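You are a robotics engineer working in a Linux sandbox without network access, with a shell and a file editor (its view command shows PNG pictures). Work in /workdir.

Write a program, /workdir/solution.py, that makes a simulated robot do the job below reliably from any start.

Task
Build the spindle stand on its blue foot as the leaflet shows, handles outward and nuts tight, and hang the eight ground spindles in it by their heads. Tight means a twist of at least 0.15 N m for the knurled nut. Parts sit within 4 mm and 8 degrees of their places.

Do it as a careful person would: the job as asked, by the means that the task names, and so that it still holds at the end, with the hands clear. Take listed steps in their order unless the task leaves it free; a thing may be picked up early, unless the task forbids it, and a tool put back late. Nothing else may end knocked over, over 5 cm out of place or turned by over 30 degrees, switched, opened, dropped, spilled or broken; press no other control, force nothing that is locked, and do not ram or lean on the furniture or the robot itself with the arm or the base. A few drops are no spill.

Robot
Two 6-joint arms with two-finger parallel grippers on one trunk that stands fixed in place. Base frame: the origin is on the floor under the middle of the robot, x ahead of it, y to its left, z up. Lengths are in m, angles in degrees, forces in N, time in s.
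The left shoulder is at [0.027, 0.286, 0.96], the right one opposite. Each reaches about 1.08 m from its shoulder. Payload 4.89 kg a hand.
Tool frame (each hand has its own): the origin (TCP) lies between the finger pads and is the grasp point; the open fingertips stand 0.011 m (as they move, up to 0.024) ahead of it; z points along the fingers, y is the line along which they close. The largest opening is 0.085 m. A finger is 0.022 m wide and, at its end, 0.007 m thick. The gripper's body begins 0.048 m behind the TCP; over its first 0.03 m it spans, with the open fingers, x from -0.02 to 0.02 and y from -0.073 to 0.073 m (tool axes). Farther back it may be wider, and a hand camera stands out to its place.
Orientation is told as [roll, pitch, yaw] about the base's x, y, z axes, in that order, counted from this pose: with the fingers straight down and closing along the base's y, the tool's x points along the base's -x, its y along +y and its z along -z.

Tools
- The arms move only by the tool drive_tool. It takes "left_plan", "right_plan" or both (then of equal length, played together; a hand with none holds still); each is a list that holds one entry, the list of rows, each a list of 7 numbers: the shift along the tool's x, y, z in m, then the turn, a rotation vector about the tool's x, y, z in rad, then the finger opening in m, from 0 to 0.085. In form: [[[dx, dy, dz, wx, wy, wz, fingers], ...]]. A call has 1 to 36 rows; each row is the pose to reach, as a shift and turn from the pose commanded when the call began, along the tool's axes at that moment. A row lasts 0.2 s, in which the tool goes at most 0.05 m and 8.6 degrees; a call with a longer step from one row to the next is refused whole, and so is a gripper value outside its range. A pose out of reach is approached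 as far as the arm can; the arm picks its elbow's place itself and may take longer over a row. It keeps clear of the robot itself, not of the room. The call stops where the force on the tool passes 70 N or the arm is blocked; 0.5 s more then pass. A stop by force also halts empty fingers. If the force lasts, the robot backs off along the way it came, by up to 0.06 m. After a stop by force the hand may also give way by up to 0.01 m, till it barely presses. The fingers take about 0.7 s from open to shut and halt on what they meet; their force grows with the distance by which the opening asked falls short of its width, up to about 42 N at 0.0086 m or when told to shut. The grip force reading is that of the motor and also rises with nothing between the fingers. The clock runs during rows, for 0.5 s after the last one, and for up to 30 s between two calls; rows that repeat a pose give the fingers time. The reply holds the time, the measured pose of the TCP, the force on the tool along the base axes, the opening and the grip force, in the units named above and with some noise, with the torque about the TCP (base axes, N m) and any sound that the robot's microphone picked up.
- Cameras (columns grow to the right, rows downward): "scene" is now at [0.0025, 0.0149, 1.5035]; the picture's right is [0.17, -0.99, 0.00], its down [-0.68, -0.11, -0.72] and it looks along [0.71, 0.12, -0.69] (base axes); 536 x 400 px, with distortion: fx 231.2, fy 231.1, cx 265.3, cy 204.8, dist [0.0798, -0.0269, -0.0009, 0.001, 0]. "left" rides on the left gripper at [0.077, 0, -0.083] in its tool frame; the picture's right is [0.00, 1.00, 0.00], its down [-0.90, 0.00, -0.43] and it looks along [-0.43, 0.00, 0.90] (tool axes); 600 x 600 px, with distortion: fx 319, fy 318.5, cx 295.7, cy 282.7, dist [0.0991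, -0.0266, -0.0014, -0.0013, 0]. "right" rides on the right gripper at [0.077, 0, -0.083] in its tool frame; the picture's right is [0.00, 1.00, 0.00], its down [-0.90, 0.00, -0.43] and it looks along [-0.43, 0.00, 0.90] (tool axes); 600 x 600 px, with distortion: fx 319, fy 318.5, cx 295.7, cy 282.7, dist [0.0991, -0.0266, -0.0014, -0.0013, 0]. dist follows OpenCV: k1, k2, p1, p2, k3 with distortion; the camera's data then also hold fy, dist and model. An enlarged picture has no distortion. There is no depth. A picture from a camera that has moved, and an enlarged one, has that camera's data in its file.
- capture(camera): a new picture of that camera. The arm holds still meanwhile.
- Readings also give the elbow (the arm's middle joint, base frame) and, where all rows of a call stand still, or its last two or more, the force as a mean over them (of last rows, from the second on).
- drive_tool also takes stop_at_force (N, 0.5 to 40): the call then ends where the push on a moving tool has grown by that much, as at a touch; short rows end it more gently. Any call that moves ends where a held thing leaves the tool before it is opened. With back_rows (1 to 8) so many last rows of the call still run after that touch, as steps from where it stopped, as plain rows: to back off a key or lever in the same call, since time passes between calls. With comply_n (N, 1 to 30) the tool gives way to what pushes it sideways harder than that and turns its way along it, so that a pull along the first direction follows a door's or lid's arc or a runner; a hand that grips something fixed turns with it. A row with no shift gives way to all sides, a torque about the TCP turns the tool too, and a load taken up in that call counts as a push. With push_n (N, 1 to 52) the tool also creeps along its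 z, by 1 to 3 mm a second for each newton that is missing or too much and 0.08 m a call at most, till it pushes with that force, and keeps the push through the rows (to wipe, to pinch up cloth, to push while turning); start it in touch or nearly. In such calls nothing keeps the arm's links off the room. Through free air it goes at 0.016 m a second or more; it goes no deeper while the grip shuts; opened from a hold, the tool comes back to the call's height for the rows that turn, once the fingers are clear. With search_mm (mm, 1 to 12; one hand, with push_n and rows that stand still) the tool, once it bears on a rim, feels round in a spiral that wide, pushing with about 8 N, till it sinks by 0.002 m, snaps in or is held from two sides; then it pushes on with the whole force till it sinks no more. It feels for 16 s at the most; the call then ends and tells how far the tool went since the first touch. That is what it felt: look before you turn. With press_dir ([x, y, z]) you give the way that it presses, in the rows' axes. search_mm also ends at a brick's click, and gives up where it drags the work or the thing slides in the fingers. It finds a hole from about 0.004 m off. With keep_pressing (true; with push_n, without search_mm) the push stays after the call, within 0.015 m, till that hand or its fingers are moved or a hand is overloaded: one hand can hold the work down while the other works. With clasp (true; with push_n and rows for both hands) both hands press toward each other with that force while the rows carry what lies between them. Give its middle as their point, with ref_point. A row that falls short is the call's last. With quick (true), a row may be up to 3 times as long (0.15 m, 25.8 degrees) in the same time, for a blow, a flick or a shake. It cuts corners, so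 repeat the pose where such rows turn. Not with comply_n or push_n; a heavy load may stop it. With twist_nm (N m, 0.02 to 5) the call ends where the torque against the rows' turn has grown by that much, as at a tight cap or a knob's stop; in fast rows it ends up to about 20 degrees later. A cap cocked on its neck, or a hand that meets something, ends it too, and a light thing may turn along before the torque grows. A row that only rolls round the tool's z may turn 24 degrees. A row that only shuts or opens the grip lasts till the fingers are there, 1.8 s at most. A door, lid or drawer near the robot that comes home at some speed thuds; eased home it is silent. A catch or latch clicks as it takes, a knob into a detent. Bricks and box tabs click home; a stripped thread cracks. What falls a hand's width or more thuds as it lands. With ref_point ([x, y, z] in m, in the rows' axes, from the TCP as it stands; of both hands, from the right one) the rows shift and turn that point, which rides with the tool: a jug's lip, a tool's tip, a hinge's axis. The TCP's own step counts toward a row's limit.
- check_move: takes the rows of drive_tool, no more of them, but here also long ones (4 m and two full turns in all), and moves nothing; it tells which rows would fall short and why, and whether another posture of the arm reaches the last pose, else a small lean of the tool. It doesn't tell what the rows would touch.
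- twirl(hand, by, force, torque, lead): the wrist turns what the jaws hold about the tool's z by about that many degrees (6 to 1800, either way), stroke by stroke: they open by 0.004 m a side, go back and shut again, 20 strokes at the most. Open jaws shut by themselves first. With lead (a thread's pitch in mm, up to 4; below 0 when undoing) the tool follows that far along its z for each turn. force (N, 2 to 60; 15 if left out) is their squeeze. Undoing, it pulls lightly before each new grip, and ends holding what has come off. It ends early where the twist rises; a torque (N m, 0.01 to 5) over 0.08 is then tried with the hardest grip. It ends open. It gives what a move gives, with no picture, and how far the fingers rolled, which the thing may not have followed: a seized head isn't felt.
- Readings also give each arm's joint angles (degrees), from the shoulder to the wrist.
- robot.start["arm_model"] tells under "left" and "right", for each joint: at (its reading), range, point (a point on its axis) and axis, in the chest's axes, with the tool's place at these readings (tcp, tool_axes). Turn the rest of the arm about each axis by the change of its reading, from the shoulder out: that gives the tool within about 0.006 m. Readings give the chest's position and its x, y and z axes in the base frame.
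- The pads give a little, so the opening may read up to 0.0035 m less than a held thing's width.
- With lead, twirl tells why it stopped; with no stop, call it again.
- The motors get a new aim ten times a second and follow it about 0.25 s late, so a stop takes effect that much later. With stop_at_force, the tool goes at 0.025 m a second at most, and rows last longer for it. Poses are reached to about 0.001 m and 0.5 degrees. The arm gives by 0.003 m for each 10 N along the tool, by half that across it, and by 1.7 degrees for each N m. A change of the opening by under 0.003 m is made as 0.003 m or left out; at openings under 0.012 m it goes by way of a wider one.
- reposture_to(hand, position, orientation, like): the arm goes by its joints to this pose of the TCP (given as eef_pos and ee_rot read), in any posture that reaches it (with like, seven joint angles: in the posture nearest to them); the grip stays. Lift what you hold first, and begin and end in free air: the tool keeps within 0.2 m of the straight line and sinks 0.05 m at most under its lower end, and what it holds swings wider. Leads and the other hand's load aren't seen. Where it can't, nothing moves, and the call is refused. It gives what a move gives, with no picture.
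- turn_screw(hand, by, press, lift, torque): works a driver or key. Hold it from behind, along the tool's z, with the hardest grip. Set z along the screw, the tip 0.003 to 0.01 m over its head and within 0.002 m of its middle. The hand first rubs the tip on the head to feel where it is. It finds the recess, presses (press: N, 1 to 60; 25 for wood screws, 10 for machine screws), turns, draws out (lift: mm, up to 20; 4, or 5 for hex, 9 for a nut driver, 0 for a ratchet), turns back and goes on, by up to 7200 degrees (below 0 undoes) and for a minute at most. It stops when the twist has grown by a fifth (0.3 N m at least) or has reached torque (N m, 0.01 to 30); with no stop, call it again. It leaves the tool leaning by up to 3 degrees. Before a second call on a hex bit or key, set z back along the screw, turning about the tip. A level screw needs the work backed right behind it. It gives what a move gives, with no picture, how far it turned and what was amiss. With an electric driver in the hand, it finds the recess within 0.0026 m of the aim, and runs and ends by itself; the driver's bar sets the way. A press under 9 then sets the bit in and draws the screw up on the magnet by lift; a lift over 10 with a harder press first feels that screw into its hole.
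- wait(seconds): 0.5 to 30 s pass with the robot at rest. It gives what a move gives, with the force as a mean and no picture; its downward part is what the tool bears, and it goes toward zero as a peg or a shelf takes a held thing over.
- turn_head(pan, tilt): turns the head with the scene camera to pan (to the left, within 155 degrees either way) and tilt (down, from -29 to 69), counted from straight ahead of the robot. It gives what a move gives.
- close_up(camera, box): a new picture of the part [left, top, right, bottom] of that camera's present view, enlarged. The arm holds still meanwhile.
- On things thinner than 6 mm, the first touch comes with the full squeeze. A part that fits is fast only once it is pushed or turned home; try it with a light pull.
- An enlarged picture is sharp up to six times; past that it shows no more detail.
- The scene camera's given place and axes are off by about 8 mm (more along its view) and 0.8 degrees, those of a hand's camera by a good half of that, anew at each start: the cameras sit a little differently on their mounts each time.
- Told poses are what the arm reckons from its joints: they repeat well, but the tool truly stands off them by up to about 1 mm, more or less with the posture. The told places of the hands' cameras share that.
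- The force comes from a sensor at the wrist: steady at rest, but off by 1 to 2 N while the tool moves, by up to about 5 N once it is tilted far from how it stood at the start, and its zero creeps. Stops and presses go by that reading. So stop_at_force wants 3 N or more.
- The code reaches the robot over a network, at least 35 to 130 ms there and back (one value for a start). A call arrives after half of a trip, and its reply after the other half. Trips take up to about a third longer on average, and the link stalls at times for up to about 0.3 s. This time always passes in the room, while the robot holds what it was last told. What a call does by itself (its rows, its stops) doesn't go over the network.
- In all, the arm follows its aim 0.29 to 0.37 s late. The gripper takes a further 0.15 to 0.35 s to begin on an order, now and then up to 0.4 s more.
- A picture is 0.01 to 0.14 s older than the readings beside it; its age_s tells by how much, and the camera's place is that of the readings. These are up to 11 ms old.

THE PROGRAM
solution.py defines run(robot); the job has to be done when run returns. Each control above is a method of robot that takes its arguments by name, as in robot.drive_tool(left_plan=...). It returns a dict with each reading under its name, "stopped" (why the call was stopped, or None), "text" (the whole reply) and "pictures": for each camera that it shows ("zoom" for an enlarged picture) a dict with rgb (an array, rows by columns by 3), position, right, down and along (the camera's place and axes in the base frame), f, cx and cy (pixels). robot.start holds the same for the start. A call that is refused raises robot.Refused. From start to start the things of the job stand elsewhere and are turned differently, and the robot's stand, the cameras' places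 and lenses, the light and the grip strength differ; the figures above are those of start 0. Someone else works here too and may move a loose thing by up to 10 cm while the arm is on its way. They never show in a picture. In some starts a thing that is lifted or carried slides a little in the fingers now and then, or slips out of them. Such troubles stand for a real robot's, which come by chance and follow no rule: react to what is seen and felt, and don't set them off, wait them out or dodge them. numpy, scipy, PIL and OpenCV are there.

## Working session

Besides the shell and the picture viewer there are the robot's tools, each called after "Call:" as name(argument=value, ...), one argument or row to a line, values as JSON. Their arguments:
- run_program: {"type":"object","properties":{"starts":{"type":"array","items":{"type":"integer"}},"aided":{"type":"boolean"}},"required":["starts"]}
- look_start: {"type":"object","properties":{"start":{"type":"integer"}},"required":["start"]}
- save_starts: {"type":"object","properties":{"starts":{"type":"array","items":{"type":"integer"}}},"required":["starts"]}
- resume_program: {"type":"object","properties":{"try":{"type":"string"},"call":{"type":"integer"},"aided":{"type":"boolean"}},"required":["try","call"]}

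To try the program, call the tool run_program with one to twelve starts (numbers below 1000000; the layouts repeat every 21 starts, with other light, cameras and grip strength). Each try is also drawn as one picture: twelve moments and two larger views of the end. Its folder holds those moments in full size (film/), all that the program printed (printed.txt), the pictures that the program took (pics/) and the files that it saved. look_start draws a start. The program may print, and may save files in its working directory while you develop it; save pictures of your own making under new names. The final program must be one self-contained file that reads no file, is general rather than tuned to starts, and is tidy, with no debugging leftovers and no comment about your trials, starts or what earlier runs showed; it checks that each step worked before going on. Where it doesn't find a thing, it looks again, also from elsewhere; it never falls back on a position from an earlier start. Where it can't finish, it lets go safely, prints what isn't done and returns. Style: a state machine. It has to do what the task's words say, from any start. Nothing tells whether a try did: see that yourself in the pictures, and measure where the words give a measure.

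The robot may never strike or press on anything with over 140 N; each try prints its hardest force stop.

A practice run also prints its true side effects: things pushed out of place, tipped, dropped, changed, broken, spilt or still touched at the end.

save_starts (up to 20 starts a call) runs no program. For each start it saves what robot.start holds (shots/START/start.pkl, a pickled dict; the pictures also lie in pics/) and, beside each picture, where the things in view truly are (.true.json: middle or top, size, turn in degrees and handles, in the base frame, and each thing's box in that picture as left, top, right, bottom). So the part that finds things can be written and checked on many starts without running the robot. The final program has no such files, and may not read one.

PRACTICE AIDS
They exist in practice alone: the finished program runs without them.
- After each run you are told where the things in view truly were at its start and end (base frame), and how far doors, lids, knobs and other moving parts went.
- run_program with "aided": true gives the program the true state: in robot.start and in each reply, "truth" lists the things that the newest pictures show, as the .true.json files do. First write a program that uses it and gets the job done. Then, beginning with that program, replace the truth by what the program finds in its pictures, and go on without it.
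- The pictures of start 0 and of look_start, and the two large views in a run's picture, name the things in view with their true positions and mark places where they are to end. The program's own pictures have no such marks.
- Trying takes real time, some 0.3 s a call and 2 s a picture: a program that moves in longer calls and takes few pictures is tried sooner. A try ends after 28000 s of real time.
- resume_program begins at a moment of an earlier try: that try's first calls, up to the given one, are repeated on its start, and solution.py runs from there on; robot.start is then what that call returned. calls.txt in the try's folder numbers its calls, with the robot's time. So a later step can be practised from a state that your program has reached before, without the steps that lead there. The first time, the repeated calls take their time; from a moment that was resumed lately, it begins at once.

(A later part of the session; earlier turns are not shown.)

```bash
cd /workdir; cat src/50_bench.py src/55_hands.py
```

```text
# ---------------------------------------------------------------- the workplace

TRAVEL = 0.25
TABLE_TINTS = (0.02, -0.2)
PARKED = {"left": Pose([0.52, 0.48, 1.1], tool_axes()), "right": Pose([0.48, -0.42, 1.08], tool_axes())}


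def distances(points, boxes):
    """How far each point is from the nearest of some boxes, each a pose and half sizes."""
    least = np.full(np.shape(points)[:-1], np.inf)
    for box, half in boxes:
        outside = np.maximum(np.abs(box.inverse()(points)) - half, 0)
        least = np.minimum(least, np.sqrt((outside * outside).sum(-1)))
    return least


def room(poses, width, boxes):
    """For each pose of a hand, its least distance from the boxes."""
    centres, radii = hand_balls(width)
    return (distances(np.array([pose(centres) for pose in poses]), boxes) - radii).min(1)


class Bench:
    """What is known of the workplace, and ways to look at it and to move about in it."""

    def __init__(self, robot):
        self.link = Link(robot)
        self.left, self.right = Arm(self.link, "left"), Arm(self.link, "right")
        self.stand = self.rack = None
        self.standing_legs, self.loose_nuts = [], []
        self.legs_in, self.handles_on, self.nuts_on, self.spindles_in = [], [], [], []
        self.plate_on = False

    @property
    def top(self):
        return self.left.top

    # -- room

    def tall_things(self):
        leg = (0.007, 0.007, LEG_LENGTH / 2)
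        boxes = [(pose @ Pose(Z * LEG_LENGTH / 2), leg) for pose in self.standing_legs]
        if self.rack is not None:
            boxes.append((self.rack @ Pose([0.29, 0.0, 0.1]), (0.05, 0.18, 0.12)))
        if self.stand is not None:
            boxes += [(self.stand @ Pose(corner - 0.015 * Z), (0.012, 0.012, 0.015)) for corner in CORNERS]
            boxes += [(self.stand @ Pose(CORNERS[k] + 0.05 * Z), leg) for k in self.legs_in]
            if self.plate_on:
                boxes.append((self.stand @ Pose(0.117 * Z), (0.137, 0.064, 0.018)))
        return boxes

    def all_things(self, arm):
        """The tall things and the low ones, at the heights at which this arm sees them."""
        front = 0.42 if self.rack is None else self.rack.p[0] - 0.2
        boxes = self.tall_things() + [(Pose([front + 0.5, 0, arm.top - 0.1]), (0.5, 2.0, 0.1))]
        if self.stand is not None:
            boxes.append((Pose(at_height(self.stand.p, arm.top), self.stand.R), (0.125, 0.08, 0.014)))
        if self.rack is not None:
            rack = Pose(at_height(self.rack.p, arm.top + BOARD_HEIGHT), self.rack.R)
            boxes += [(rack @ Pose([x, y, 0]), (a, b, height)) for x, y, a, b, height in RACK_RELIEF]
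            boxes.append((rack @ Pose([0.053, 0, -BOARD_HEIGHT]), (0.153, 0.134, BOARD_HEIGHT)))
        return boxes

    def other(self, arm):
        return self.right if arm is self.left else self.left

    def allows(self, arm, *poses):
        """Whether the arm reaches these poses with its links clear of everything."""
        for pose in poses:
            q = arm.posture(pose)
            if q is None or distances(arm.links(q), self.all_things(arm)).min() < LINK_RADIUS + 0.01:
                return False
        return True

    def gaps(self, arm, postures):
        """For each posture, how far the arm and its load are from all things and from the other arm."""
        centres, radii = arm.balls(postures)
        (others,), their_radii = self.other(arm).balls([self.other(arm).joints])
        apart = [(cdist(own, others) - their_radii).min(1) for own in centres]
        return (np.minimum(distances(centres, self.all_things(arm)), apart) - radii).min(1)

    def climb(self, arm, q, height):
        """Postures from q up to a height, drawing back where the reach or the room needs it."""
        way, gap = [q], self.gaps(arm, [q])[0]
        while len(way) < 30:
            pose = arm.forward(way[-1])[0]
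            if pose.p[2] >= height:
                break
            back, out = unit(level(arm.base - pose.p)), -pose.R[:, 2]
            for direction in (Z, Z + 0.5 * back, Z + 1.2 * back, Z + out, out):
                q = arm.solve(pose.shifted(0.02 * unit(direction)), way[-1])
                if q is not None and arm.strain(q) <= arm.strain(way[-1]):
                    wider = self.gaps(arm, [q])[0]
                    if wider >= min(gap, 0.02) - 0.002:
                        way, gap = way + [q], wider
                        break
            else:
                break
        return way

    def route(self, arm, start, end):
        """Three runs of postures from one posture to another: up, across by the joints, and down."""
        for height in self.top + TRAVEL + np.arange(0, 0.21, 0.05):
            up, down = self.climb(arm, start, height), self.climb(arm, end, height)[::-1]
            count = int(np.degrees(np.abs(down[0] - up[-1]) * [2, 2, 2, 1, 1, 0.7]).max()) + 2
            across = np.linspace(up[-1], down[0], count)
            gaps = self.gaps(arm, [*across[::3], across[-1]])
            if gaps.min() >= max(min(0.03, gaps[0] - 0.003, gaps[-1] - 0.003), 0.012):
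                return up, across, down
        raise Setback(f"there is no free way for the {arm.side} arm")

    def go(self, arm, goal, opening=None, step=ROW_SHIFT):
        """Travel to a pose through free air."""
        if opening is not None:
            arm.opening = opening
        if norm(level(goal.p - arm.pose.p)) < 0.03 and turn_between(goal, arm.pose) < 10:
            return arm.move(goal, step)
        start, end = arm.solve(arm.pose, arm.joints), arm.posture(goal)
        if end is None:
            raise Setback(f"the {arm.side} arm cannot reach its goal")
        rows = []
        for run in self.route(arm, arm.joints if start is None else start, end):
            if len(run) > 1:
                rows += rows[-1:] + thinned([arm.forward(q)[0] for q in run], step)
        arm.fly(rows[:-1] + [goal])

    def park(self, arm):
        if norm(arm.pose.p - PARKED[arm.side].p) > 0.02:
            self.go(arm, PARKED[arm.side])

    def call_up(self, arm):
        """Make way for one arm by parking the other."""
        self.park(self.other(arm))
        return arm

    def clear(self, arm, keep_hold=False):
        """Let go, unless told to keep hold, and rise straight up out of the work."""
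        if arm.opening == 0 and not keep_hold:
            arm.grip(min(arm.width + 0.012, FULL_OPEN))
        if arm.pose.R[2, 2] > -0.6 and not keep_hold:
            arm.shift(-0.04 * arm.pose.R[:, 2], stop_at_force=15)
        way = self.climb(arm, arm.joints, self.top + TRAVEL)
        if len(way) > 1:
            told = arm.forward(way[0])[0].inverse() @ arm.pose
            arm.play([arm.forward(q)[0] @ told for q in way[1:]], stop_at_force=20)

    def stand_aside(self, arm):
        """Take a part in the left hand up and out of the other hand's view of the stand."""
        here = arm.pose
        self.go(arm, Pose([min(here.p[0], 0.64), self.stand.p[1] + 0.28, self.top + TRAVEL + 0.06], here.R), step=0.03)

    def put_down(self, arm):
        """Lower what the hand still holds onto the bench beside the stand, and let go."""
        if arm.opening == 0 and arm.width > 0.003:
            self.clear(arm, keep_hold=True)
            spot = self.stand.p + [0.02, 0.27, 0] if arm is self.left else self.rack([0, -0.22, 0])
            self.go(arm, Pose(at_height(spot, self.top + TRAVEL), arm.pose.R))
            arm.shift(-TRAVEL * Z, stop_at_force=6)
            arm.grip(arm.width + 0.015)

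    def vantage(self, arm, target, distance, lean=0, turn=0, roll=0):
        """A free pose within reach from which the arm's camera sees the target, or None."""
        for farther, more in product((1.0, 1.2, 1.45), range(0, 61, 10)):
            axes = tool_axes(arm.bearing(target) + turn, min(lean + more, 60), roll)
            pose = viewpoint(target, distance * farther, axes)
            if room([pose], FULL_OPEN, self.all_things(arm))[0] > 0.025 and self.allows(arm, pose):
                return pose
        return None

    def visit(self, arm, target, distance, opening=FULL_OPEN, **how):
        """Take the arm's camera to where it sees a place."""
        pose = self.vantage(arm, target, distance, **how)
        if pose is None:
            raise Setback(f"the {arm.side} camera cannot get a view of the place")
        self.go(arm, pose, 0 if arm.opening == 0 else opening)

    def view(self, arm, target, distance, **how):
        self.visit(arm, target, distance, **how)
        return arm.look()

    def views(self, arm, target, distance):
        """Pictures of a place from one side after another, for as long as they are asked for."""
        for lean, turn, farther in ((0, 0, 1.0), (25, 30, 1.15), (25, -30, 1.15)):
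            if self.vantage(arm, target, distance * farther, lean, turn) is not None:
                yield self.view(arm, target, distance * farther, lean=lean, turn=turn)

    def without_stand(self, view):
        """The picture, with the stand's upper part left out."""
        view.hide(self.stand(box_corners(0.142, 0.072, PLATE_TOP - 0.012, STUD_TIP + 0.008)))
        return view

    # -- the stand

    def foot_in(self, view, near, half):
        """The foot's pose as one picture shows it, or None."""
        centre = at_height(near, self.top + 0.012)
        pose, score = find_flat([view], is_blue, FOOT_BOXES, centre, half, 0.004, np.arange(-180, 0, 3), 0.02)
        if score < 0.4:
            return None
        pose = Pose(at_height(pose.p, self.top + FOOT_HEIGHT), pose.R)
        pose = scan([view], foot_outline, pose, 0.012, 3, 0.018)
        pose = refine([view], foot_shape, pose, leeway(0.004, 0.004, 0.006, 1, 1, 2))
        return pose if agreement([view], foot_shape, pose) > 0.55 else None

    def balance(self, arm, view, foot):
        """Take a camera's colour cast from the bare table round the foot."""
        plan = Plan(at_height(foot.p, self.top), 0.2, 0.004)
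        colours, seen = plan.colours(view)
        beyond = (np.abs(foot.inverse()(plan.points))[..., :2] - [0.125, 0.08]).max(-1)
        red, blue, _ = tints(colours[seen & (beyond > 0.012) & (beyond < 0.035)])
        if len(red) > 100:
            cast = np.clip([np.median(red), np.median(blue)] - np.array(TABLE_TINTS), -0.12, 0.12)
            arm.gains = arm.gains * np.exp([-cast[0], 0, -cast[1]])

    def find_foot(self):
        """Look for the foot all over the bench."""
        for place in ([0.76, 0.17], [0.72, 0.4], [0.72, -0.05]):
            target = np.array([*place, self.top])
            for view in self.views(self.left, target, 0.42):
                foot = self.foot_in(view, target, 0.45)
                if foot is not None:
                    self.stand = Pose(at_height(foot.p, self.top + FOOT_HEIGHT), about(Z, foot.yaw))
                    return
        raise Setback("the foot was not found")

    def calibrate(self, arm):
        """Find how the arm's camera truly sits on it, from views of the foot; returns the foot's pose."""
        arm.mount, views, poses = np.zeros(6), [], []
        for lean, turn, roll in ((0, 0, 90), (0, 0, 0), (0, 0, -90), (35, -25, -30), (45, 0, 0), (35, 25, 30)):
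            if self.vantage(arm, self.stand.p, 0.25, lean, turn, roll) is None:
                continue
            view = self.view(arm, self.stand.p, 0.25, lean=lean, turn=turn, roll=roll)
            foot = self.foot_in(view, self.stand.p, 0.3)
            if foot is None:
                continue
            if abs(wrap(foot.yaw - self.stand.yaw)) > 90:
                foot = foot @ Pose(np.zeros(3), about(Z, 180))
            views.append(view)
            poses.append(foot)
        if len(views) < 4:
            raise Setback("too few pictures showed the foot")
        mount, foot, misfit = calibrate(views, poses, foot_shape)
        note("calibrated", arm.side, len(views), mount[:3] * 1e3, np.degrees(mount[3:]), foot.p, foot.yaw, misfit)
        if misfit > 0.0009:
            raise Setback("the foot did not stay in one place")
        self.balance(arm, views[1], foot)
        arm.mount, arm.top = mount, foot.p[2] - FOOT_HEIGHT
        return Pose(foot.p, about(Z, foot.yaw))

    def follow_plate(self, view, reach=0.006):
        """Measure the stand again by the plate that lies on it."""
        guess = self.stand @ Pose(PLATE_TOP * Z)
        free = [k for k in range(len(HOLES)) if k not in self.spindles_in]
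        plate, share = follow([view], plate_marks(free), guess, reach, 1, leeway(0.002, 0.002, yaw=0.4))
        note("stand by plate", (plate.p - guess.p) * 1e3, plate.yaw - guess.yaw, share)
        if share < 0.4:
            raise Setback("the stand is no longer where it was")
        self.stand = plate @ Pose(-PLATE_TOP * Z)

    # -- the rack

    def find_rack(self):
        """Look for the board that holds the legs and the spindles."""
        target = np.array([self.stand.p[0] - 0.02, self.stand.p[1] - 0.3, self.top + BOARD_HEIGHT])
        for view in self.views(self.right, target, 0.4):
            rack, score = find_flat([view], is_wood, RACK_BOARD, target, 0.36, 0.004, np.arange(-24, 25, 2), 0.02)
            note("rack", rack.p, rack.yaw, score)
            if score > 0.45:
                self.rack = rack
                return
        raise Setback("the rack was not found")

    def follow_rack(self, view):
        """Measure the rack again with the right camera; returns whether the picture bore it out."""
        guess = Pose(at_height(self.rack.p, self.right.top + BOARD_HEIGHT), self.rack.R)
        rack, share = follow([view], block_shape, guess, 0.012, 2, leeway(0.002, 0.002, yaw=1))
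        note("rack by block", (rack.p - guess.p) * 1e3, rack.yaw - guess.yaw, share)
        if share > 0.5:
            self.rack = rack
        return share > 0.5


# ---------------------------------------------------------------- taking hold


def sight(view, shape, pose, kept, name, reach=0.005):
    """Measure a part again just before it is taken; it may have shifted, but not along `kept`."""
    start = Pose(pose.p, rotation(swing(Z, kept)))
    inner = start.inverse() @ pose
    moved, share = follow([view], lambda eye: shape(inner.inverse()(eye)).placed(inner), start, reach, 0,
                          leeway(0.002, 0.002))
    note(name, "close", (moved.p - pose.p) * 1e3, share)
    if share < 0.5:
        raise Setback(f"the {name} is no longer where it was")
    return moved @ inner


def take(arm, grasp, approach, width, slack=0.002):
    """Close in along the fingers, feeling for obstacles, and grip a thing of a known width."""
    opening, ahead = arm.opening, grasp.R[:, 2]
    arm.settle(grasp.shifted(-approach * ahead), along=ahead)
    for _ in range(3):
        stopped = arm.shift(grasp.p - arm.pose.p, stop_at_force=6)
        if not stopped or norm(grasp.p - arm.pose.p) < slack:
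            break
        note("met", (grasp.p - arm.pose.p) * 1e3, arm.force)
        arm.shift(-0.004 * ahead)
    else:
        arm.shift(-approach * ahead)
        raise Setback("the fingers met something")
    if abs(arm.grip(0) - width) > 0.003:
        note("width", arm.width)
        arm.grip(opening)
        arm.shift(-approach * ahead)
        raise Setback("the fingers did not close on the part")


def holds(arm, width):
    return arm.opening == 0 and abs(arm.width - width) < 0.003


def check_hold(arm, width, name):
    if not holds(arm, width):
        raise Setback(f"the {name} has left the hand")
```

```bash
cd /workdir; cat src/20_view.py src/40_parts.py
```

```text
# ---------------------------------------------------------------- pictures


class View:
    """A picture with its camera's geometry; `mount` corrects its told pose and `gains` its colours."""

    def __init__(self, picture, mount=np.zeros(6), gains=1.0, tool=None, width=None):
        self.image = (picture["rgb"] * gains).astype(np.float32)
        axes = np.column_stack([picture[name] for name in ("right", "down", "along")])
        self.told = Pose(picture["position"], Rotation.from_matrix(axes).as_matrix())
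        self.f, self.fy = picture["f"], picture.get("fy", picture["f"])
        self.cx, self.cy = picture["cx"], picture["cy"]
        self.dist = np.array(picture.get("dist", np.zeros(5)), float)
        self.tool, self.width = tool, width
        self.correct(mount)
        self.clear = np.ones(self.image.shape[:2], np.uint8)
        for piece in gripper_pieces(width) if tool else []:
            self.hide(tool(piece))

    def correct(self, mount, shift=0.0):
        self.pose = (self.told @ Pose(mount[:3], rotation(mount[3:]))).shifted(shift)

    def project(self, points):
        d = (np.asarray(points) - self.pose.p) @ self.pose.R
        depth = np.maximum(d[..., 2], 1e-3)
        x, y = d[..., 0] / depth, d[..., 1] / depth
        k1, k2, p1, p2, k3 = self.dist
        r = np.minimum(x * x + y * y, 2.0)
        gain = 1 + r * (k1 + r * (k2 + r * k3))
        return np.stack([self.cx + self.f * (x * gain + 2 * p1 * x * y + p2 * (r + 2 * x * x)),
                         self.cy + self.fy * (y * gain + p1 * (r + 2 * y * y) + 2 * p2 * x * y)], -1)

    def ray(self, pixel):
        matrix = np.array([[self.f, 0, self.cx], [0, self.fy, self.cy], [0, 0, 1]])
        flat = cv2.undistortPointsIter(np.array(pixel, float).reshape(-1, 1, 2), matrix, self.dist,
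                                       None, None, (3, 30, 1e-9)).reshape(-1, 2)
        return (np.c_[flat, np.ones(len(flat))] @ self.pose.R.T).reshape(np.shape(pixel)[:-1] + (3,))

    def at_height(self, pixel, z):
        ray = self.ray(pixel)
        return self.pose.p + ray * (z - self.pose.p[2]) / ray[..., 2:]

    def pixels_per_metre(self, point):
        return self.f / max((point - self.pose.p) @ self.pose.R[:, 2], 0.03)

    def hide(self, points):
        """Leave out the part of the picture that the convex body with these corners covers."""
        pixels = np.clip(self.project(points), -2e4, 2e4).astype(np.int32)
        cv2.fillConvexPoly(self.clear, cv2.convexHull(pixels), 0)

    def shows(self, pixels):
        return sample(self.clear, pixels, cv2.INTER_NEAREST) > 0

    def smooth(self, sigma):
        return cv2.GaussianBlur(self.image, (0, 0), max(float(sigma), 0.6))


def gripper_pieces(width):
    """Corner points of convex pieces that enclose the gripper, in the tool's frame."""
    lead, half = fingertip_lead(width), width / 2

    def slab(outline, depth):
        return np.array([[x, y, z] for y, z in outline for x in (-depth, depth)])

    pieces = [slab([(y, z) for y in (-0.043, 0.043) for z in (-0.06, -0.085)], 0.033)]
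    for side in (np.array([1, 1, 1]), np.array([1, -1, 1])):
        pad = [(half - 0.0003, lead + 0.001), (half + 0.009, lead + 0.001),
               (half - 0.0003, lead - 0.039), (half + 0.012, lead - 0.039)]
        back = [(half + 0.004, lead - 0.025), (half + 0.016, lead - 0.025), (half + 0.004, lead - 0.05),
                (half + 0.033, lead - 0.046), (half + 0.031, lead - 0.058)]
        link = [(half + 0.001, lead - 0.039), (half + 0.014, lead - 0.037), (0.005, -0.07), (0.02, -0.08)]
        knuckle = [(half + 0.03, lead - 0.044), (half + 0.01, lead - 0.05), (0.069, -0.07), (0.03, -0.085)]
        pieces += [slab(outline, depth) * side for outline, depth in
                   ((pad, 0.012), (back, 0.012), (link, 0.021), (knuckle, 0.012))]
    return pieces


def sample(image, pixels, how=cv2.INTER_LINEAR):
    """The image's values at an array of pixels; 0 outside."""
    flat = np.reshape(pixels, (-1, 2)).astype(np.float32)
    padded = np.vstack([flat, np.zeros((-len(flat) % 1024, 2), np.float32)]).reshape(-1, 1024, 2)
    values = cv2.remap(image, padded, None, how, borderMode=cv2.BORDER_CONSTANT)
    return values.reshape((-1,) + image.shape[2:])[:len(flat)].reshape(np.shape(pixels)[:-1] + image.shape[2:])


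# ---------------------------------------------------------------- fitting edges


class Edges:
    """Points on a part's edges, each with the edge's direction and a direction across it.

    `sign` is 1 where the picture grows brighter in the across direction, 0 where any change counts.
    """

    def __init__(self, points, along, across, sign=0):
        self.points = np.reshape(points, (-1, 3))
        self.along = np.broadcast_to(along, self.points.shape)
        self.across = np.broadcast_to(across, self.points.shape)
        self.sign = np.broadcast_to(sign, len(self.points))

    def __getitem__(self, keep):
        return Edges(self.points[keep], self.along[keep], self.across[keep], self.sign[keep])

    def placed(self, pose):
        return Edges(pose(self.points), self.along @ pose.R.T, self.across @ pose.R.T, self.sign)


def joined(parts):
    return Edges(*(np.concatenate([getattr(part, name) for part in parts])
                   for name in ("points", "along", "across", "sign")))


def segment(a, b, across, count, sign=0):
    a, b = np.array(a, float), np.array(b, float)
    share = (np.arange(count)[:, None] + 1.0) / (count + 1)
    return Edges(a + (b - a) * share, unit(b - a), unit(across), sign)


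def rectangle(centre, half_x, half_y, count, sign=0):
    sides = [(X * half_x, Y * half_y), (-X * half_x, Y * half_y), (Y * half_y, X * half_x), (-Y * half_y, X * half_x)]
    return joined([segment(centre + out - run, centre + out + run, out, count, sign) for out, run in sides])


def circle(centre, radius, count, sign=0):
    angles = np.arange(count) * 2 * np.pi / count
    out = np.c_[np.cos(angles), np.sin(angles), np.zeros(count)]
    return Edges(centre + radius * out, np.cross(Z, out), out, sign)


def rod_outline(eye, radius, low, high, count, centre=(0, 0, 0)):
    """The two sides of a cylinder along z, as seen from `eye`."""
    towards = level(eye - centre)
    forward = min(radius / max(norm(towards), 1e-6), 0.9)
    sides = [forward * unit(towards) + side * np.sqrt(1 - forward ** 2) * np.cross(Z, unit(towards))
             for side in (-1, 1)]
    return joined([segment(centre + radius * out + low * Z, centre + radius * out + high * Z, out, count)
                   for out in sides])


def bar_outline(eye, half, low, high, count):
    """The two outer edges of a square bar along z, as seen from `eye`."""
    corners = half * np.array([[1, 1, 0], [1, -1, 0], [-1, 1, 0], [-1, -1, 0]])
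    aside = np.cross(Z, unit(level(eye)))
    bearing = unit(corners - level(eye)) @ aside
    return joined([segment(corners[k] + low * Z, corners[k] + high * Z, out, count)
                   for k, out in ((bearing.argmax(), aside), (bearing.argmin(), -aside))])


def contrast(before, after, sign, brightness):
    """The change of colour across edges, as a share of the brightness there."""
    change = (after - before) / (brightness + 12.0)
    return np.where(sign == 0, np.sqrt((change ** 2).mean(-1)), change.mean(-1) * sign)


class Trace:
    """The edges that a picture shows within `reach` of the places where a model expects them."""

    def __init__(self, view, edges, reach, choices):
        self.view = view
        self.pixels = view.project(edges.points)
        along = unit(view.project(edges.points + 1e-4 * edges.along) - self.pixels)
        self.normal = along[:, ::-1] * [-1, 1]
        outward = view.project(edges.points + 1e-4 * edges.across) - self.pixels
        self.normal *= np.where((outward * self.normal).sum(1) < 0, -1, 1)[:, None]
        self.scale = view.pixels_per_metre(edges.points.mean(0))
        span = max(reach * self.scale, 1.5)
        step = max(0.5, span / 14)
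        offsets = step * np.arange(-np.ceil(span / step) - 5, np.ceil(span / step) + 6)
        across = self.pixels[:, None] + self.normal[:, None] * offsets[:, None]
        image = view.smooth(0.6 * step)
        profile = np.mean([sample(image, across + k * max(1, step) * along[:, None]) for k in range(-2, 3)], 0)
        profile = gaussian_filter1d(profile, 1.0, axis=1)
        strength = contrast(profile[:, 2:-6], profile[:, 6:-2], edges.sign[:, None], profile.mean((1, 2), keepdims=True))
        left, middle, right = strength[:, :-2], strength[:, 1:-1], strength[:, 2:]
        peak = (middle >= left) & (middle > right) & (middle > 0.03) & view.shows(across[:, 5:-5])
        peak &= middle > 0.25 * (middle * peak).max(1, keepdims=True)
        fine = offsets[5:-5] + step * 0.5 * (left - right) / np.minimum(left - 2 * middle + right, -1e-9)
        best = np.argsort(-middle * peak, axis=1)[:, :choices]
        self.found = np.where(np.take_along_axis(peak, best, 1), np.take_along_axis(fine, best, 1), np.inf)
        self.visible = view.shows(across[:, [3, len(offsets) // 2, -4]]).sum(1) >= 2

    def misses(self, points):
        """For each model point, the distance (m) to the nearest edge found for it; inf for none."""
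        moved = ((self.view.project(points) - self.pixels) * self.normal).sum(1)
        gaps = moved[:, None] - self.found
        return gaps[np.arange(len(gaps)), np.abs(gaps).argmin(1)] / self.scale


def robust_solve(misses, x, spread):
    """Least squares that shrugs off outliers; `spread` is how far each unknown may be from 0."""
    x, free = x.copy(), np.nonzero(spread)[0]
    for _ in range(5):
        r = misses(x)
        use = np.isfinite(r)
        if use.sum() < 6:
            break
        r = r[use]
        nudges = np.eye(len(x))[free] * spread * 1e-4
        J = np.clip(np.column_stack([(misses(x + nudge)[use] - r) / 1e-4 for nudge in nudges]), -1, 1)
        sigma = max(1.5 * np.median(np.abs(r)), 5e-5)
        weight = 1 / (1 + (r / (2 * sigma)) ** 2) ** 2 / (3 * sigma) ** 2
        curvature = J.T @ (J * weight[:, None]) + np.eye(len(free))
        x[free] -= spread[free] * np.linalg.solve(curvature, J.T @ (weight * r) + x[free] / spread[free])
    return x


def leeway(x=0.0, y=0.0, z=0.0, roll=0.0, pitch=0.0, yaw=0.0):
    """How far a pose may be off, along and about its own axes."""
    return np.r_[x, y, z, np.radians([roll, pitch, yaw])]


def displaced(pose, x):
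    return pose @ Pose(x[:3], rotation(x[3:6]))


def seen_from(view, shape, pose):
    return shape(pose.inverse()(view.pose.p))


def agreement(views, shape, pose, within=0.0005):
    """The share of a shape's visible edge points that the pictures bear out."""
    hits = total = count = 0
    for view in views:
        edges = seen_from(view, shape, pose).placed(pose)
        trace = Trace(view, edges, 2 * within, 3)
        near = np.abs(trace.misses(edges.points)) < max(within, 0.7 / trace.scale)
        hits, total, count = hits + (near & trace.visible).sum(), total + trace.visible.sum(), count + len(near)
    return hits / max(total, 0.3 * count)


def refine(views, shape, pose, spread, reaches=(0.002, 0.0012, 0.0008)):
    """Fit a shape's edges to the pictures, starting from a pose that is off by about `spread`."""
    x = np.zeros(6)
    for stage, reach in enumerate(reaches):
        now = displaced(pose, x)
        models = [seen_from(view, shape, now) for view in views]
        traces = [Trace(view, model.placed(now), reach, 3 if stage else 1) for view, model in zip(views, models)]
        x = robust_solve(lambda x: np.concatenate([trace.misses(displaced(pose, x)(model.points))
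                                                   for trace, model in zip(traces, models)]), x, spread)
    return displaced(pose, x)


def scan(views, shape, pose, reach, turn=0.0, depth=0.0, step=0.0015, axes=(X, Y, Z)):
    """The best place for a shape on a grid: shifted along two of its axes, turned about the third
    and moved by up to `depth` along the first view's line of sight."""
    def grid(limit, pitch):
        return np.arange(-round(limit / pitch), round(limit / pitch) + 1) * pitch

    first, second, third = (pose.R @ axis for axis in axes)
    run = grid(reach, step)
    shifts = (run[:, None, None] * first + run[None, :, None] * second).reshape(-1, 3)
    models = [seen_from(view, shape, pose) for view in views]
    images = [view.smooth(0.45 * step * view.pixels_per_metre(pose.p)) for view in views]
    arm = max(np.linalg.norm(np.cross(models[0].points, axes[2]), axis=1).max(), step)
    best = (-1.0, pose)
    for angle, nearer in product(grid(np.radians(turn), step / arm), grid(depth, 3 * step)):
        trial, score = pose.turned(third * angle).shifted(nearer * unit(views[0].pose.p - pose.p)), 0.0
        for view, model, image in zip(views, models, images):
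            edges = model.placed(trial)
            places = edges.points + shifts[:, None]
            before, after = (view.project(places + k * 0.7 * step * edges.across) for k in (-1, 1))
            a, b = sample(image, before), sample(image, after)
            strength = np.clip(contrast(a, b, edges.sign, (a + b).mean(-1, keepdims=True) / 2), 0, 0.35)
            score = score + np.where(view.shows(before) & view.shows(after), strength, 0.04).mean(1)
        if score.max() > best[0]:
            best = (score.max(), trial.shifted(shifts[score.argmax()]))
    return best[1]


# ---------------------------------------------------------------- colours and maps


def tints(rgb):
    """Red and blue against green (logarithms), and the brightness."""
    rgb = rgb.astype(np.float32) + 4
    return np.log(rgb[..., 0] / rgb[..., 1]), np.log(rgb[..., 2] / rgb[..., 1]), rgb.mean(-1)


def is_blue(rgb):
    red, blue, _ = tints(rgb)
    return (red < -0.25) & (blue > 0.15)


def is_green(rgb):
    red, blue, _ = tints(rgb)
    return (red < -0.3) & (blue < -0.1)


def is_yellow(rgb):
    red, blue, _ = tints(rgb)
    return (blue < -0.5) & (blue + 1.2 * red < -0.36) & (red > -0.12)


def is_brass(rgb):
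    red, blue, _ = tints(rgb)
    return (blue < -0.75) & (blue + 0.8 * red < -0.55)


def is_wood(rgb):
    red, blue, _ = tints(rgb)
    return (red > 0.11) & (red - blue > 0.45) & ~is_yellow(rgb)


class Plan:
    """A square piece of a level plane, seen from above; rows run along x and columns along y."""

    def __init__(self, centre, half, cell):
        self.cell = cell
        run = np.arange(-round(half / cell), round(half / cell) + 1) * cell
        self.points = centre + run[:, None, None] * X + run[None, :, None] * Y

    def colours(self, view):
        """The colour of each cell in a picture, and whether the picture shows that cell."""
        pixels = view.project(self.points)
        middle = self.points[len(self.points) // 2, len(self.points) // 2]
        image = view.smooth(0.3 * self.cell * view.pixels_per_metre(middle))
        ahead = (self.points - view.pose.p) @ view.pose.R[:, 2] > 0.03
        return sample(image, pixels), view.shows(pixels) & ahead

    def votes(self, views, test):
        """From 1 where the pictures show the colour to -1 where they do not; 0 where none shows."""
        total = shown = 0.0
        for view in views:
            colours, seen = self.colours(view)
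            total, shown = total + seen * (2.0 * test(colours) - 1), shown + seen
        return (total / np.maximum(shown, 1)).astype(np.float32)

    def stencil(self, boxes, yaw, margin=0.0):
        """A mask of boxes (x, y, half length, half width), turned by yaw, on this plan's grid."""
        radius = max(np.hypot(abs(x) + a + margin, abs(y) + b + margin) for x, y, a, b in boxes)
        local = Plan(np.zeros(3), radius, self.cell).points @ about(Z, yaw)
        return np.any([(np.abs(local[..., 0] - x) <= a + margin) & (np.abs(local[..., 1] - y) <= b + margin)
                       for x, y, a, b in boxes], axis=0).astype(np.float32)

    def match(self, votes, boxes, yaws, rim):
        """The pose at which the boxes hold the colour and a rim round them does not, and its score."""
        best = (-np.inf, None)
        for yaw in yaws:
            outer, inner = self.stencil(boxes, yaw, rim), self.stencil(boxes, yaw)
            inner = np.pad(inner, (len(outer) - len(inner)) // 2)
            kernel = 0.6 * inner / inner.sum() - 0.4 * (outer - inner) / (outer - inner).sum()
            score = cv2.filter2D(votes, -1, kernel, borderType=cv2.BORDER_CONSTANT)
            cell = np.unravel_index(score.argmax(), score.shape)
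            if score[cell] > best[0]:
                best = (float(score[cell]), Pose(self.points[cell], about(Z, yaw)))
        return best[1], best[0]

# ---------------------------------------------------------------- the parts

# The stand's frame lies level with the tops of the foot's sockets, x along the foot.
FOOT_HEIGHT, BOARD_HEIGHT, SOCKET_DEPTH = 0.034, 0.010, 0.030
CORNERS = np.array([[x, y, 0] for y in (0.05, -0.05) for x in (-0.095, 0.095)])
HOLES = np.array([[x, y, 0] for y in (0.022, -0.022) for x in (-0.054, -0.018, 0.018, 0.054)])
LEG_SIDE, LEG_BAR, LEG_LENGTH = 0.012, 0.130, 0.160
PLATE_TOP = LEG_BAR - SOCKET_DEPTH + 0.006
HANDLE_TOP = PLATE_TOP + 0.010
STUD_TIP = LEG_LENGTH - SOCKET_DEPTH
SHANK, SPINDLE_LENGTH = 0.112, 0.140

# The rack's frame lies on its board, in the middle of the row of legs, x toward the spindles.
RACK_BOARD = [(0.053, 0.0, 0.153, 0.134)]
BLOCK_HEIGHT = 0.022
RACK_RELIEF = [(0.0, 0.0, 0.015, 0.12, BLOCK_HEIGHT), (0.12, 0.0, 0.07, 0.128, 0.028),
               *((-0.068, y, 0.003, 0.003, 0.012) for y in (0.09, 0.03, -0.03, -0.09))]
LEG_SLOTS = [Pose([0, y, 0]) for y in (0.09, 0.03, -0.03, -0.09)]
SPINDLE_SLOTS = [Pose([0.05, y, 0.022], about(Y, 90)) for y in np.arange(-3.5, 4) * 0.032]

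FOOT_BOXES = [(0.0, 0.0, 0.125, 0.08)]
PLATE_BOXES = [(0.0, 0.0, 0.108, 0.064)]
HANDLE_BOXES = [(0.0, 0.0, 0.009, 0.062), (0.0335, 0.0, 0.004, 0.03),
                (0.02, 0.03, 0.012, 0.004), (0.02, -0.03, 0.012, 0.004)]


def socket_shape(eye, centre=np.zeros(3), count=8):
    return joined([rectangle(centre, 0.0062, 0.0062, count, 1), rectangle(centre, 0.012, 0.012, count)])


def foot_shape(eye):
    return joined([socket_shape(eye, corner, 5) for corner in CORNERS])


def foot_outline(eye):
    return joined([foot_shape(eye), rectangle(-0.02 * Z, 0.125, 0.08, 12)])


def leg_shape(eye):
    """A leg's upper part; its frame lies at its lower end, z toward the stud."""
    return joined([bar_outline(eye, 0.0058, 0.035, LEG_BAR, 16), rectangle(LEG_BAR * Z, 0.0058, 0.0058, 3),
                   rod_outline(eye, 0.003, LEG_BAR + 0.004, LEG_LENGTH - 0.004, 5)])


def spindle_shape(eye):
    """A spindle's frame lies at its tip, z toward the head."""
    return joined([rod_outline(eye, 0.004, 0.003, SHANK - 0.003, 16),
                   rod_outline(eye, 0.006, SHANK + 0.002, SPINDLE_LENGTH - 0.002, 6),
                   end_outline(eye, 0.003, 0.0, -1), end_outline(eye, 0.0055, SPINDLE_LENGTH, 1)])


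def end_outline(eye, radius, z, side):
    """The arc that bounds a cylinder's upper (side 1) or lower (side -1) end, as seen from `eye`."""
    facing = (eye[2] - z) * side > 0
    middle = heading(eye) + (180 if facing else 0)
    angles = np.radians(middle + np.linspace(-50, 50, 5))
    out = np.c_[np.cos(angles), np.sin(angles), np.zeros(5)]
    sight = unit(z * Z - eye)
    return Edges(z * Z + radius * out, np.cross(Z, out), unit(side * Z - side * sight[2] * sight))


def rack_shape(eye):
    parts = [(leg_shape, slot) for slot in LEG_SLOTS] + [(spindle_shape, slot) for slot in SPINDLE_SLOTS]
    return joined([shape(slot.inverse()(eye)).placed(slot) for shape, slot in parts])


def block_shape(eye):
    """The rack's block, once the legs are out of it."""
    return joined([rectangle(BLOCK_HEIGHT * Z, 0.0145, 0.1195, 8),
                   *(rectangle(slot(BLOCK_HEIGHT * Z), 0.0065, 0.0065, 4, 1) for slot in LEG_SLOTS)])


def plate_marks(holes):
    """A shape of some of the plate's holes and its long edges; its frame lies in the middle of its upper face."""
    def shape(eye):
        edges = [(y, -0.0057 if eye[1] / y > 1 else -0.0003) for y in (-0.064, 0.064)]
        return joined([*(circle(HOLES[k], 0.0045, 12) for k in holes),
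                       *(segment([-0.08, y, z], [0.08, y, z], y * Y, 12) for y, z in edges)])
    return shape


def plate_shape(eye):
    return joined([*(circle(hole, 0.0045, 12) for hole in HOLES), *(circle(corner, 0.00375, 10) for corner in CORNERS),
                   rectangle(np.zeros(3), 0.108, 0.064, 10)])


def handle_shape(eye):
    """A handle's frame lies in the middle of its bar's upper face, x toward the loop."""
    loop = Pose([0.0335, 0, -0.005], about(X, 90))
    return joined([circle(0.05 * Y, 0.0038, 16), circle(-0.05 * Y, 0.0038, 16),
                   segment([-0.009, -0.062, 0], [-0.009, 0.062, 0], -X, 14),
                   segment([0.009, -0.062, 0], [0.009, 0.062, 0], X, 14),
                   *(segment([-0.009, y, 0], [0.009, y, 0], y * Y, 4) for y in (-0.062, 0.062)),
                   rod_outline(loop.inverse()(eye), 0.004, -0.02, 0.02, 6).placed(loop)])


def rod_points(length):
    return np.linspace(0, length, 9)[:, None] * Z


def box_corners(half_x, half_y, low, high):
    return np.array(list(product((-half_x, half_x), (-half_y, half_y), (low, high))))


def find_flat(views, test, boxes, centre, half, cell, yaws, rim):
    """The best place for a flat thing of one colour, and a score up to 1."""
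    plan = Plan(centre, half, cell)
    return plan.match(plan.votes(views, test), boxes, yaws, rim)


def follow(views, shape, pose, reach, turn, spread):
    """Look for a shape near a pose; returns its fitted pose and how well the pictures bear it out."""
    if reach > 0.003:
        pose = scan(views, shape, pose, reach, turn)
    pose = refine(views, shape, pose, spread)
    return pose, agreement(views, shape, pose)


def calibrate(views, poses, shape):
    """A camera's mount, from views of one thing that was fitted in each alone; and the misfit left."""
    traces, models = [], []
    for view, pose in zip(views, poses):
        models.append(seen_from(view, shape, pose))
        traces.append(Trace(view, models[-1].placed(pose), 0.0008, 1))
    start = Pose(poses[0].p, about(Z, poses[0].yaw))

    def misses(x):
        for view in views:
            view.correct(x[:6])
        return np.concatenate([trace.misses(displaced(start, x[6:])(model.points))
                               for trace, model in zip(traces, models)])

    spread = np.r_[leeway(0.006, 0.006, 0.008, 0.7, 0.7, 0.7), leeway(0.02, 0.02, 0.02, 0.1, 0.1, 3)]
    x = robust_solve(misses, robust_solve(misses, np.zeros(12), spread), spread)
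    left = np.abs(misses(x))
    return x[:6], displaced(start, x[6:]), float(np.percentile(left[np.isfinite(left)], 80))
```

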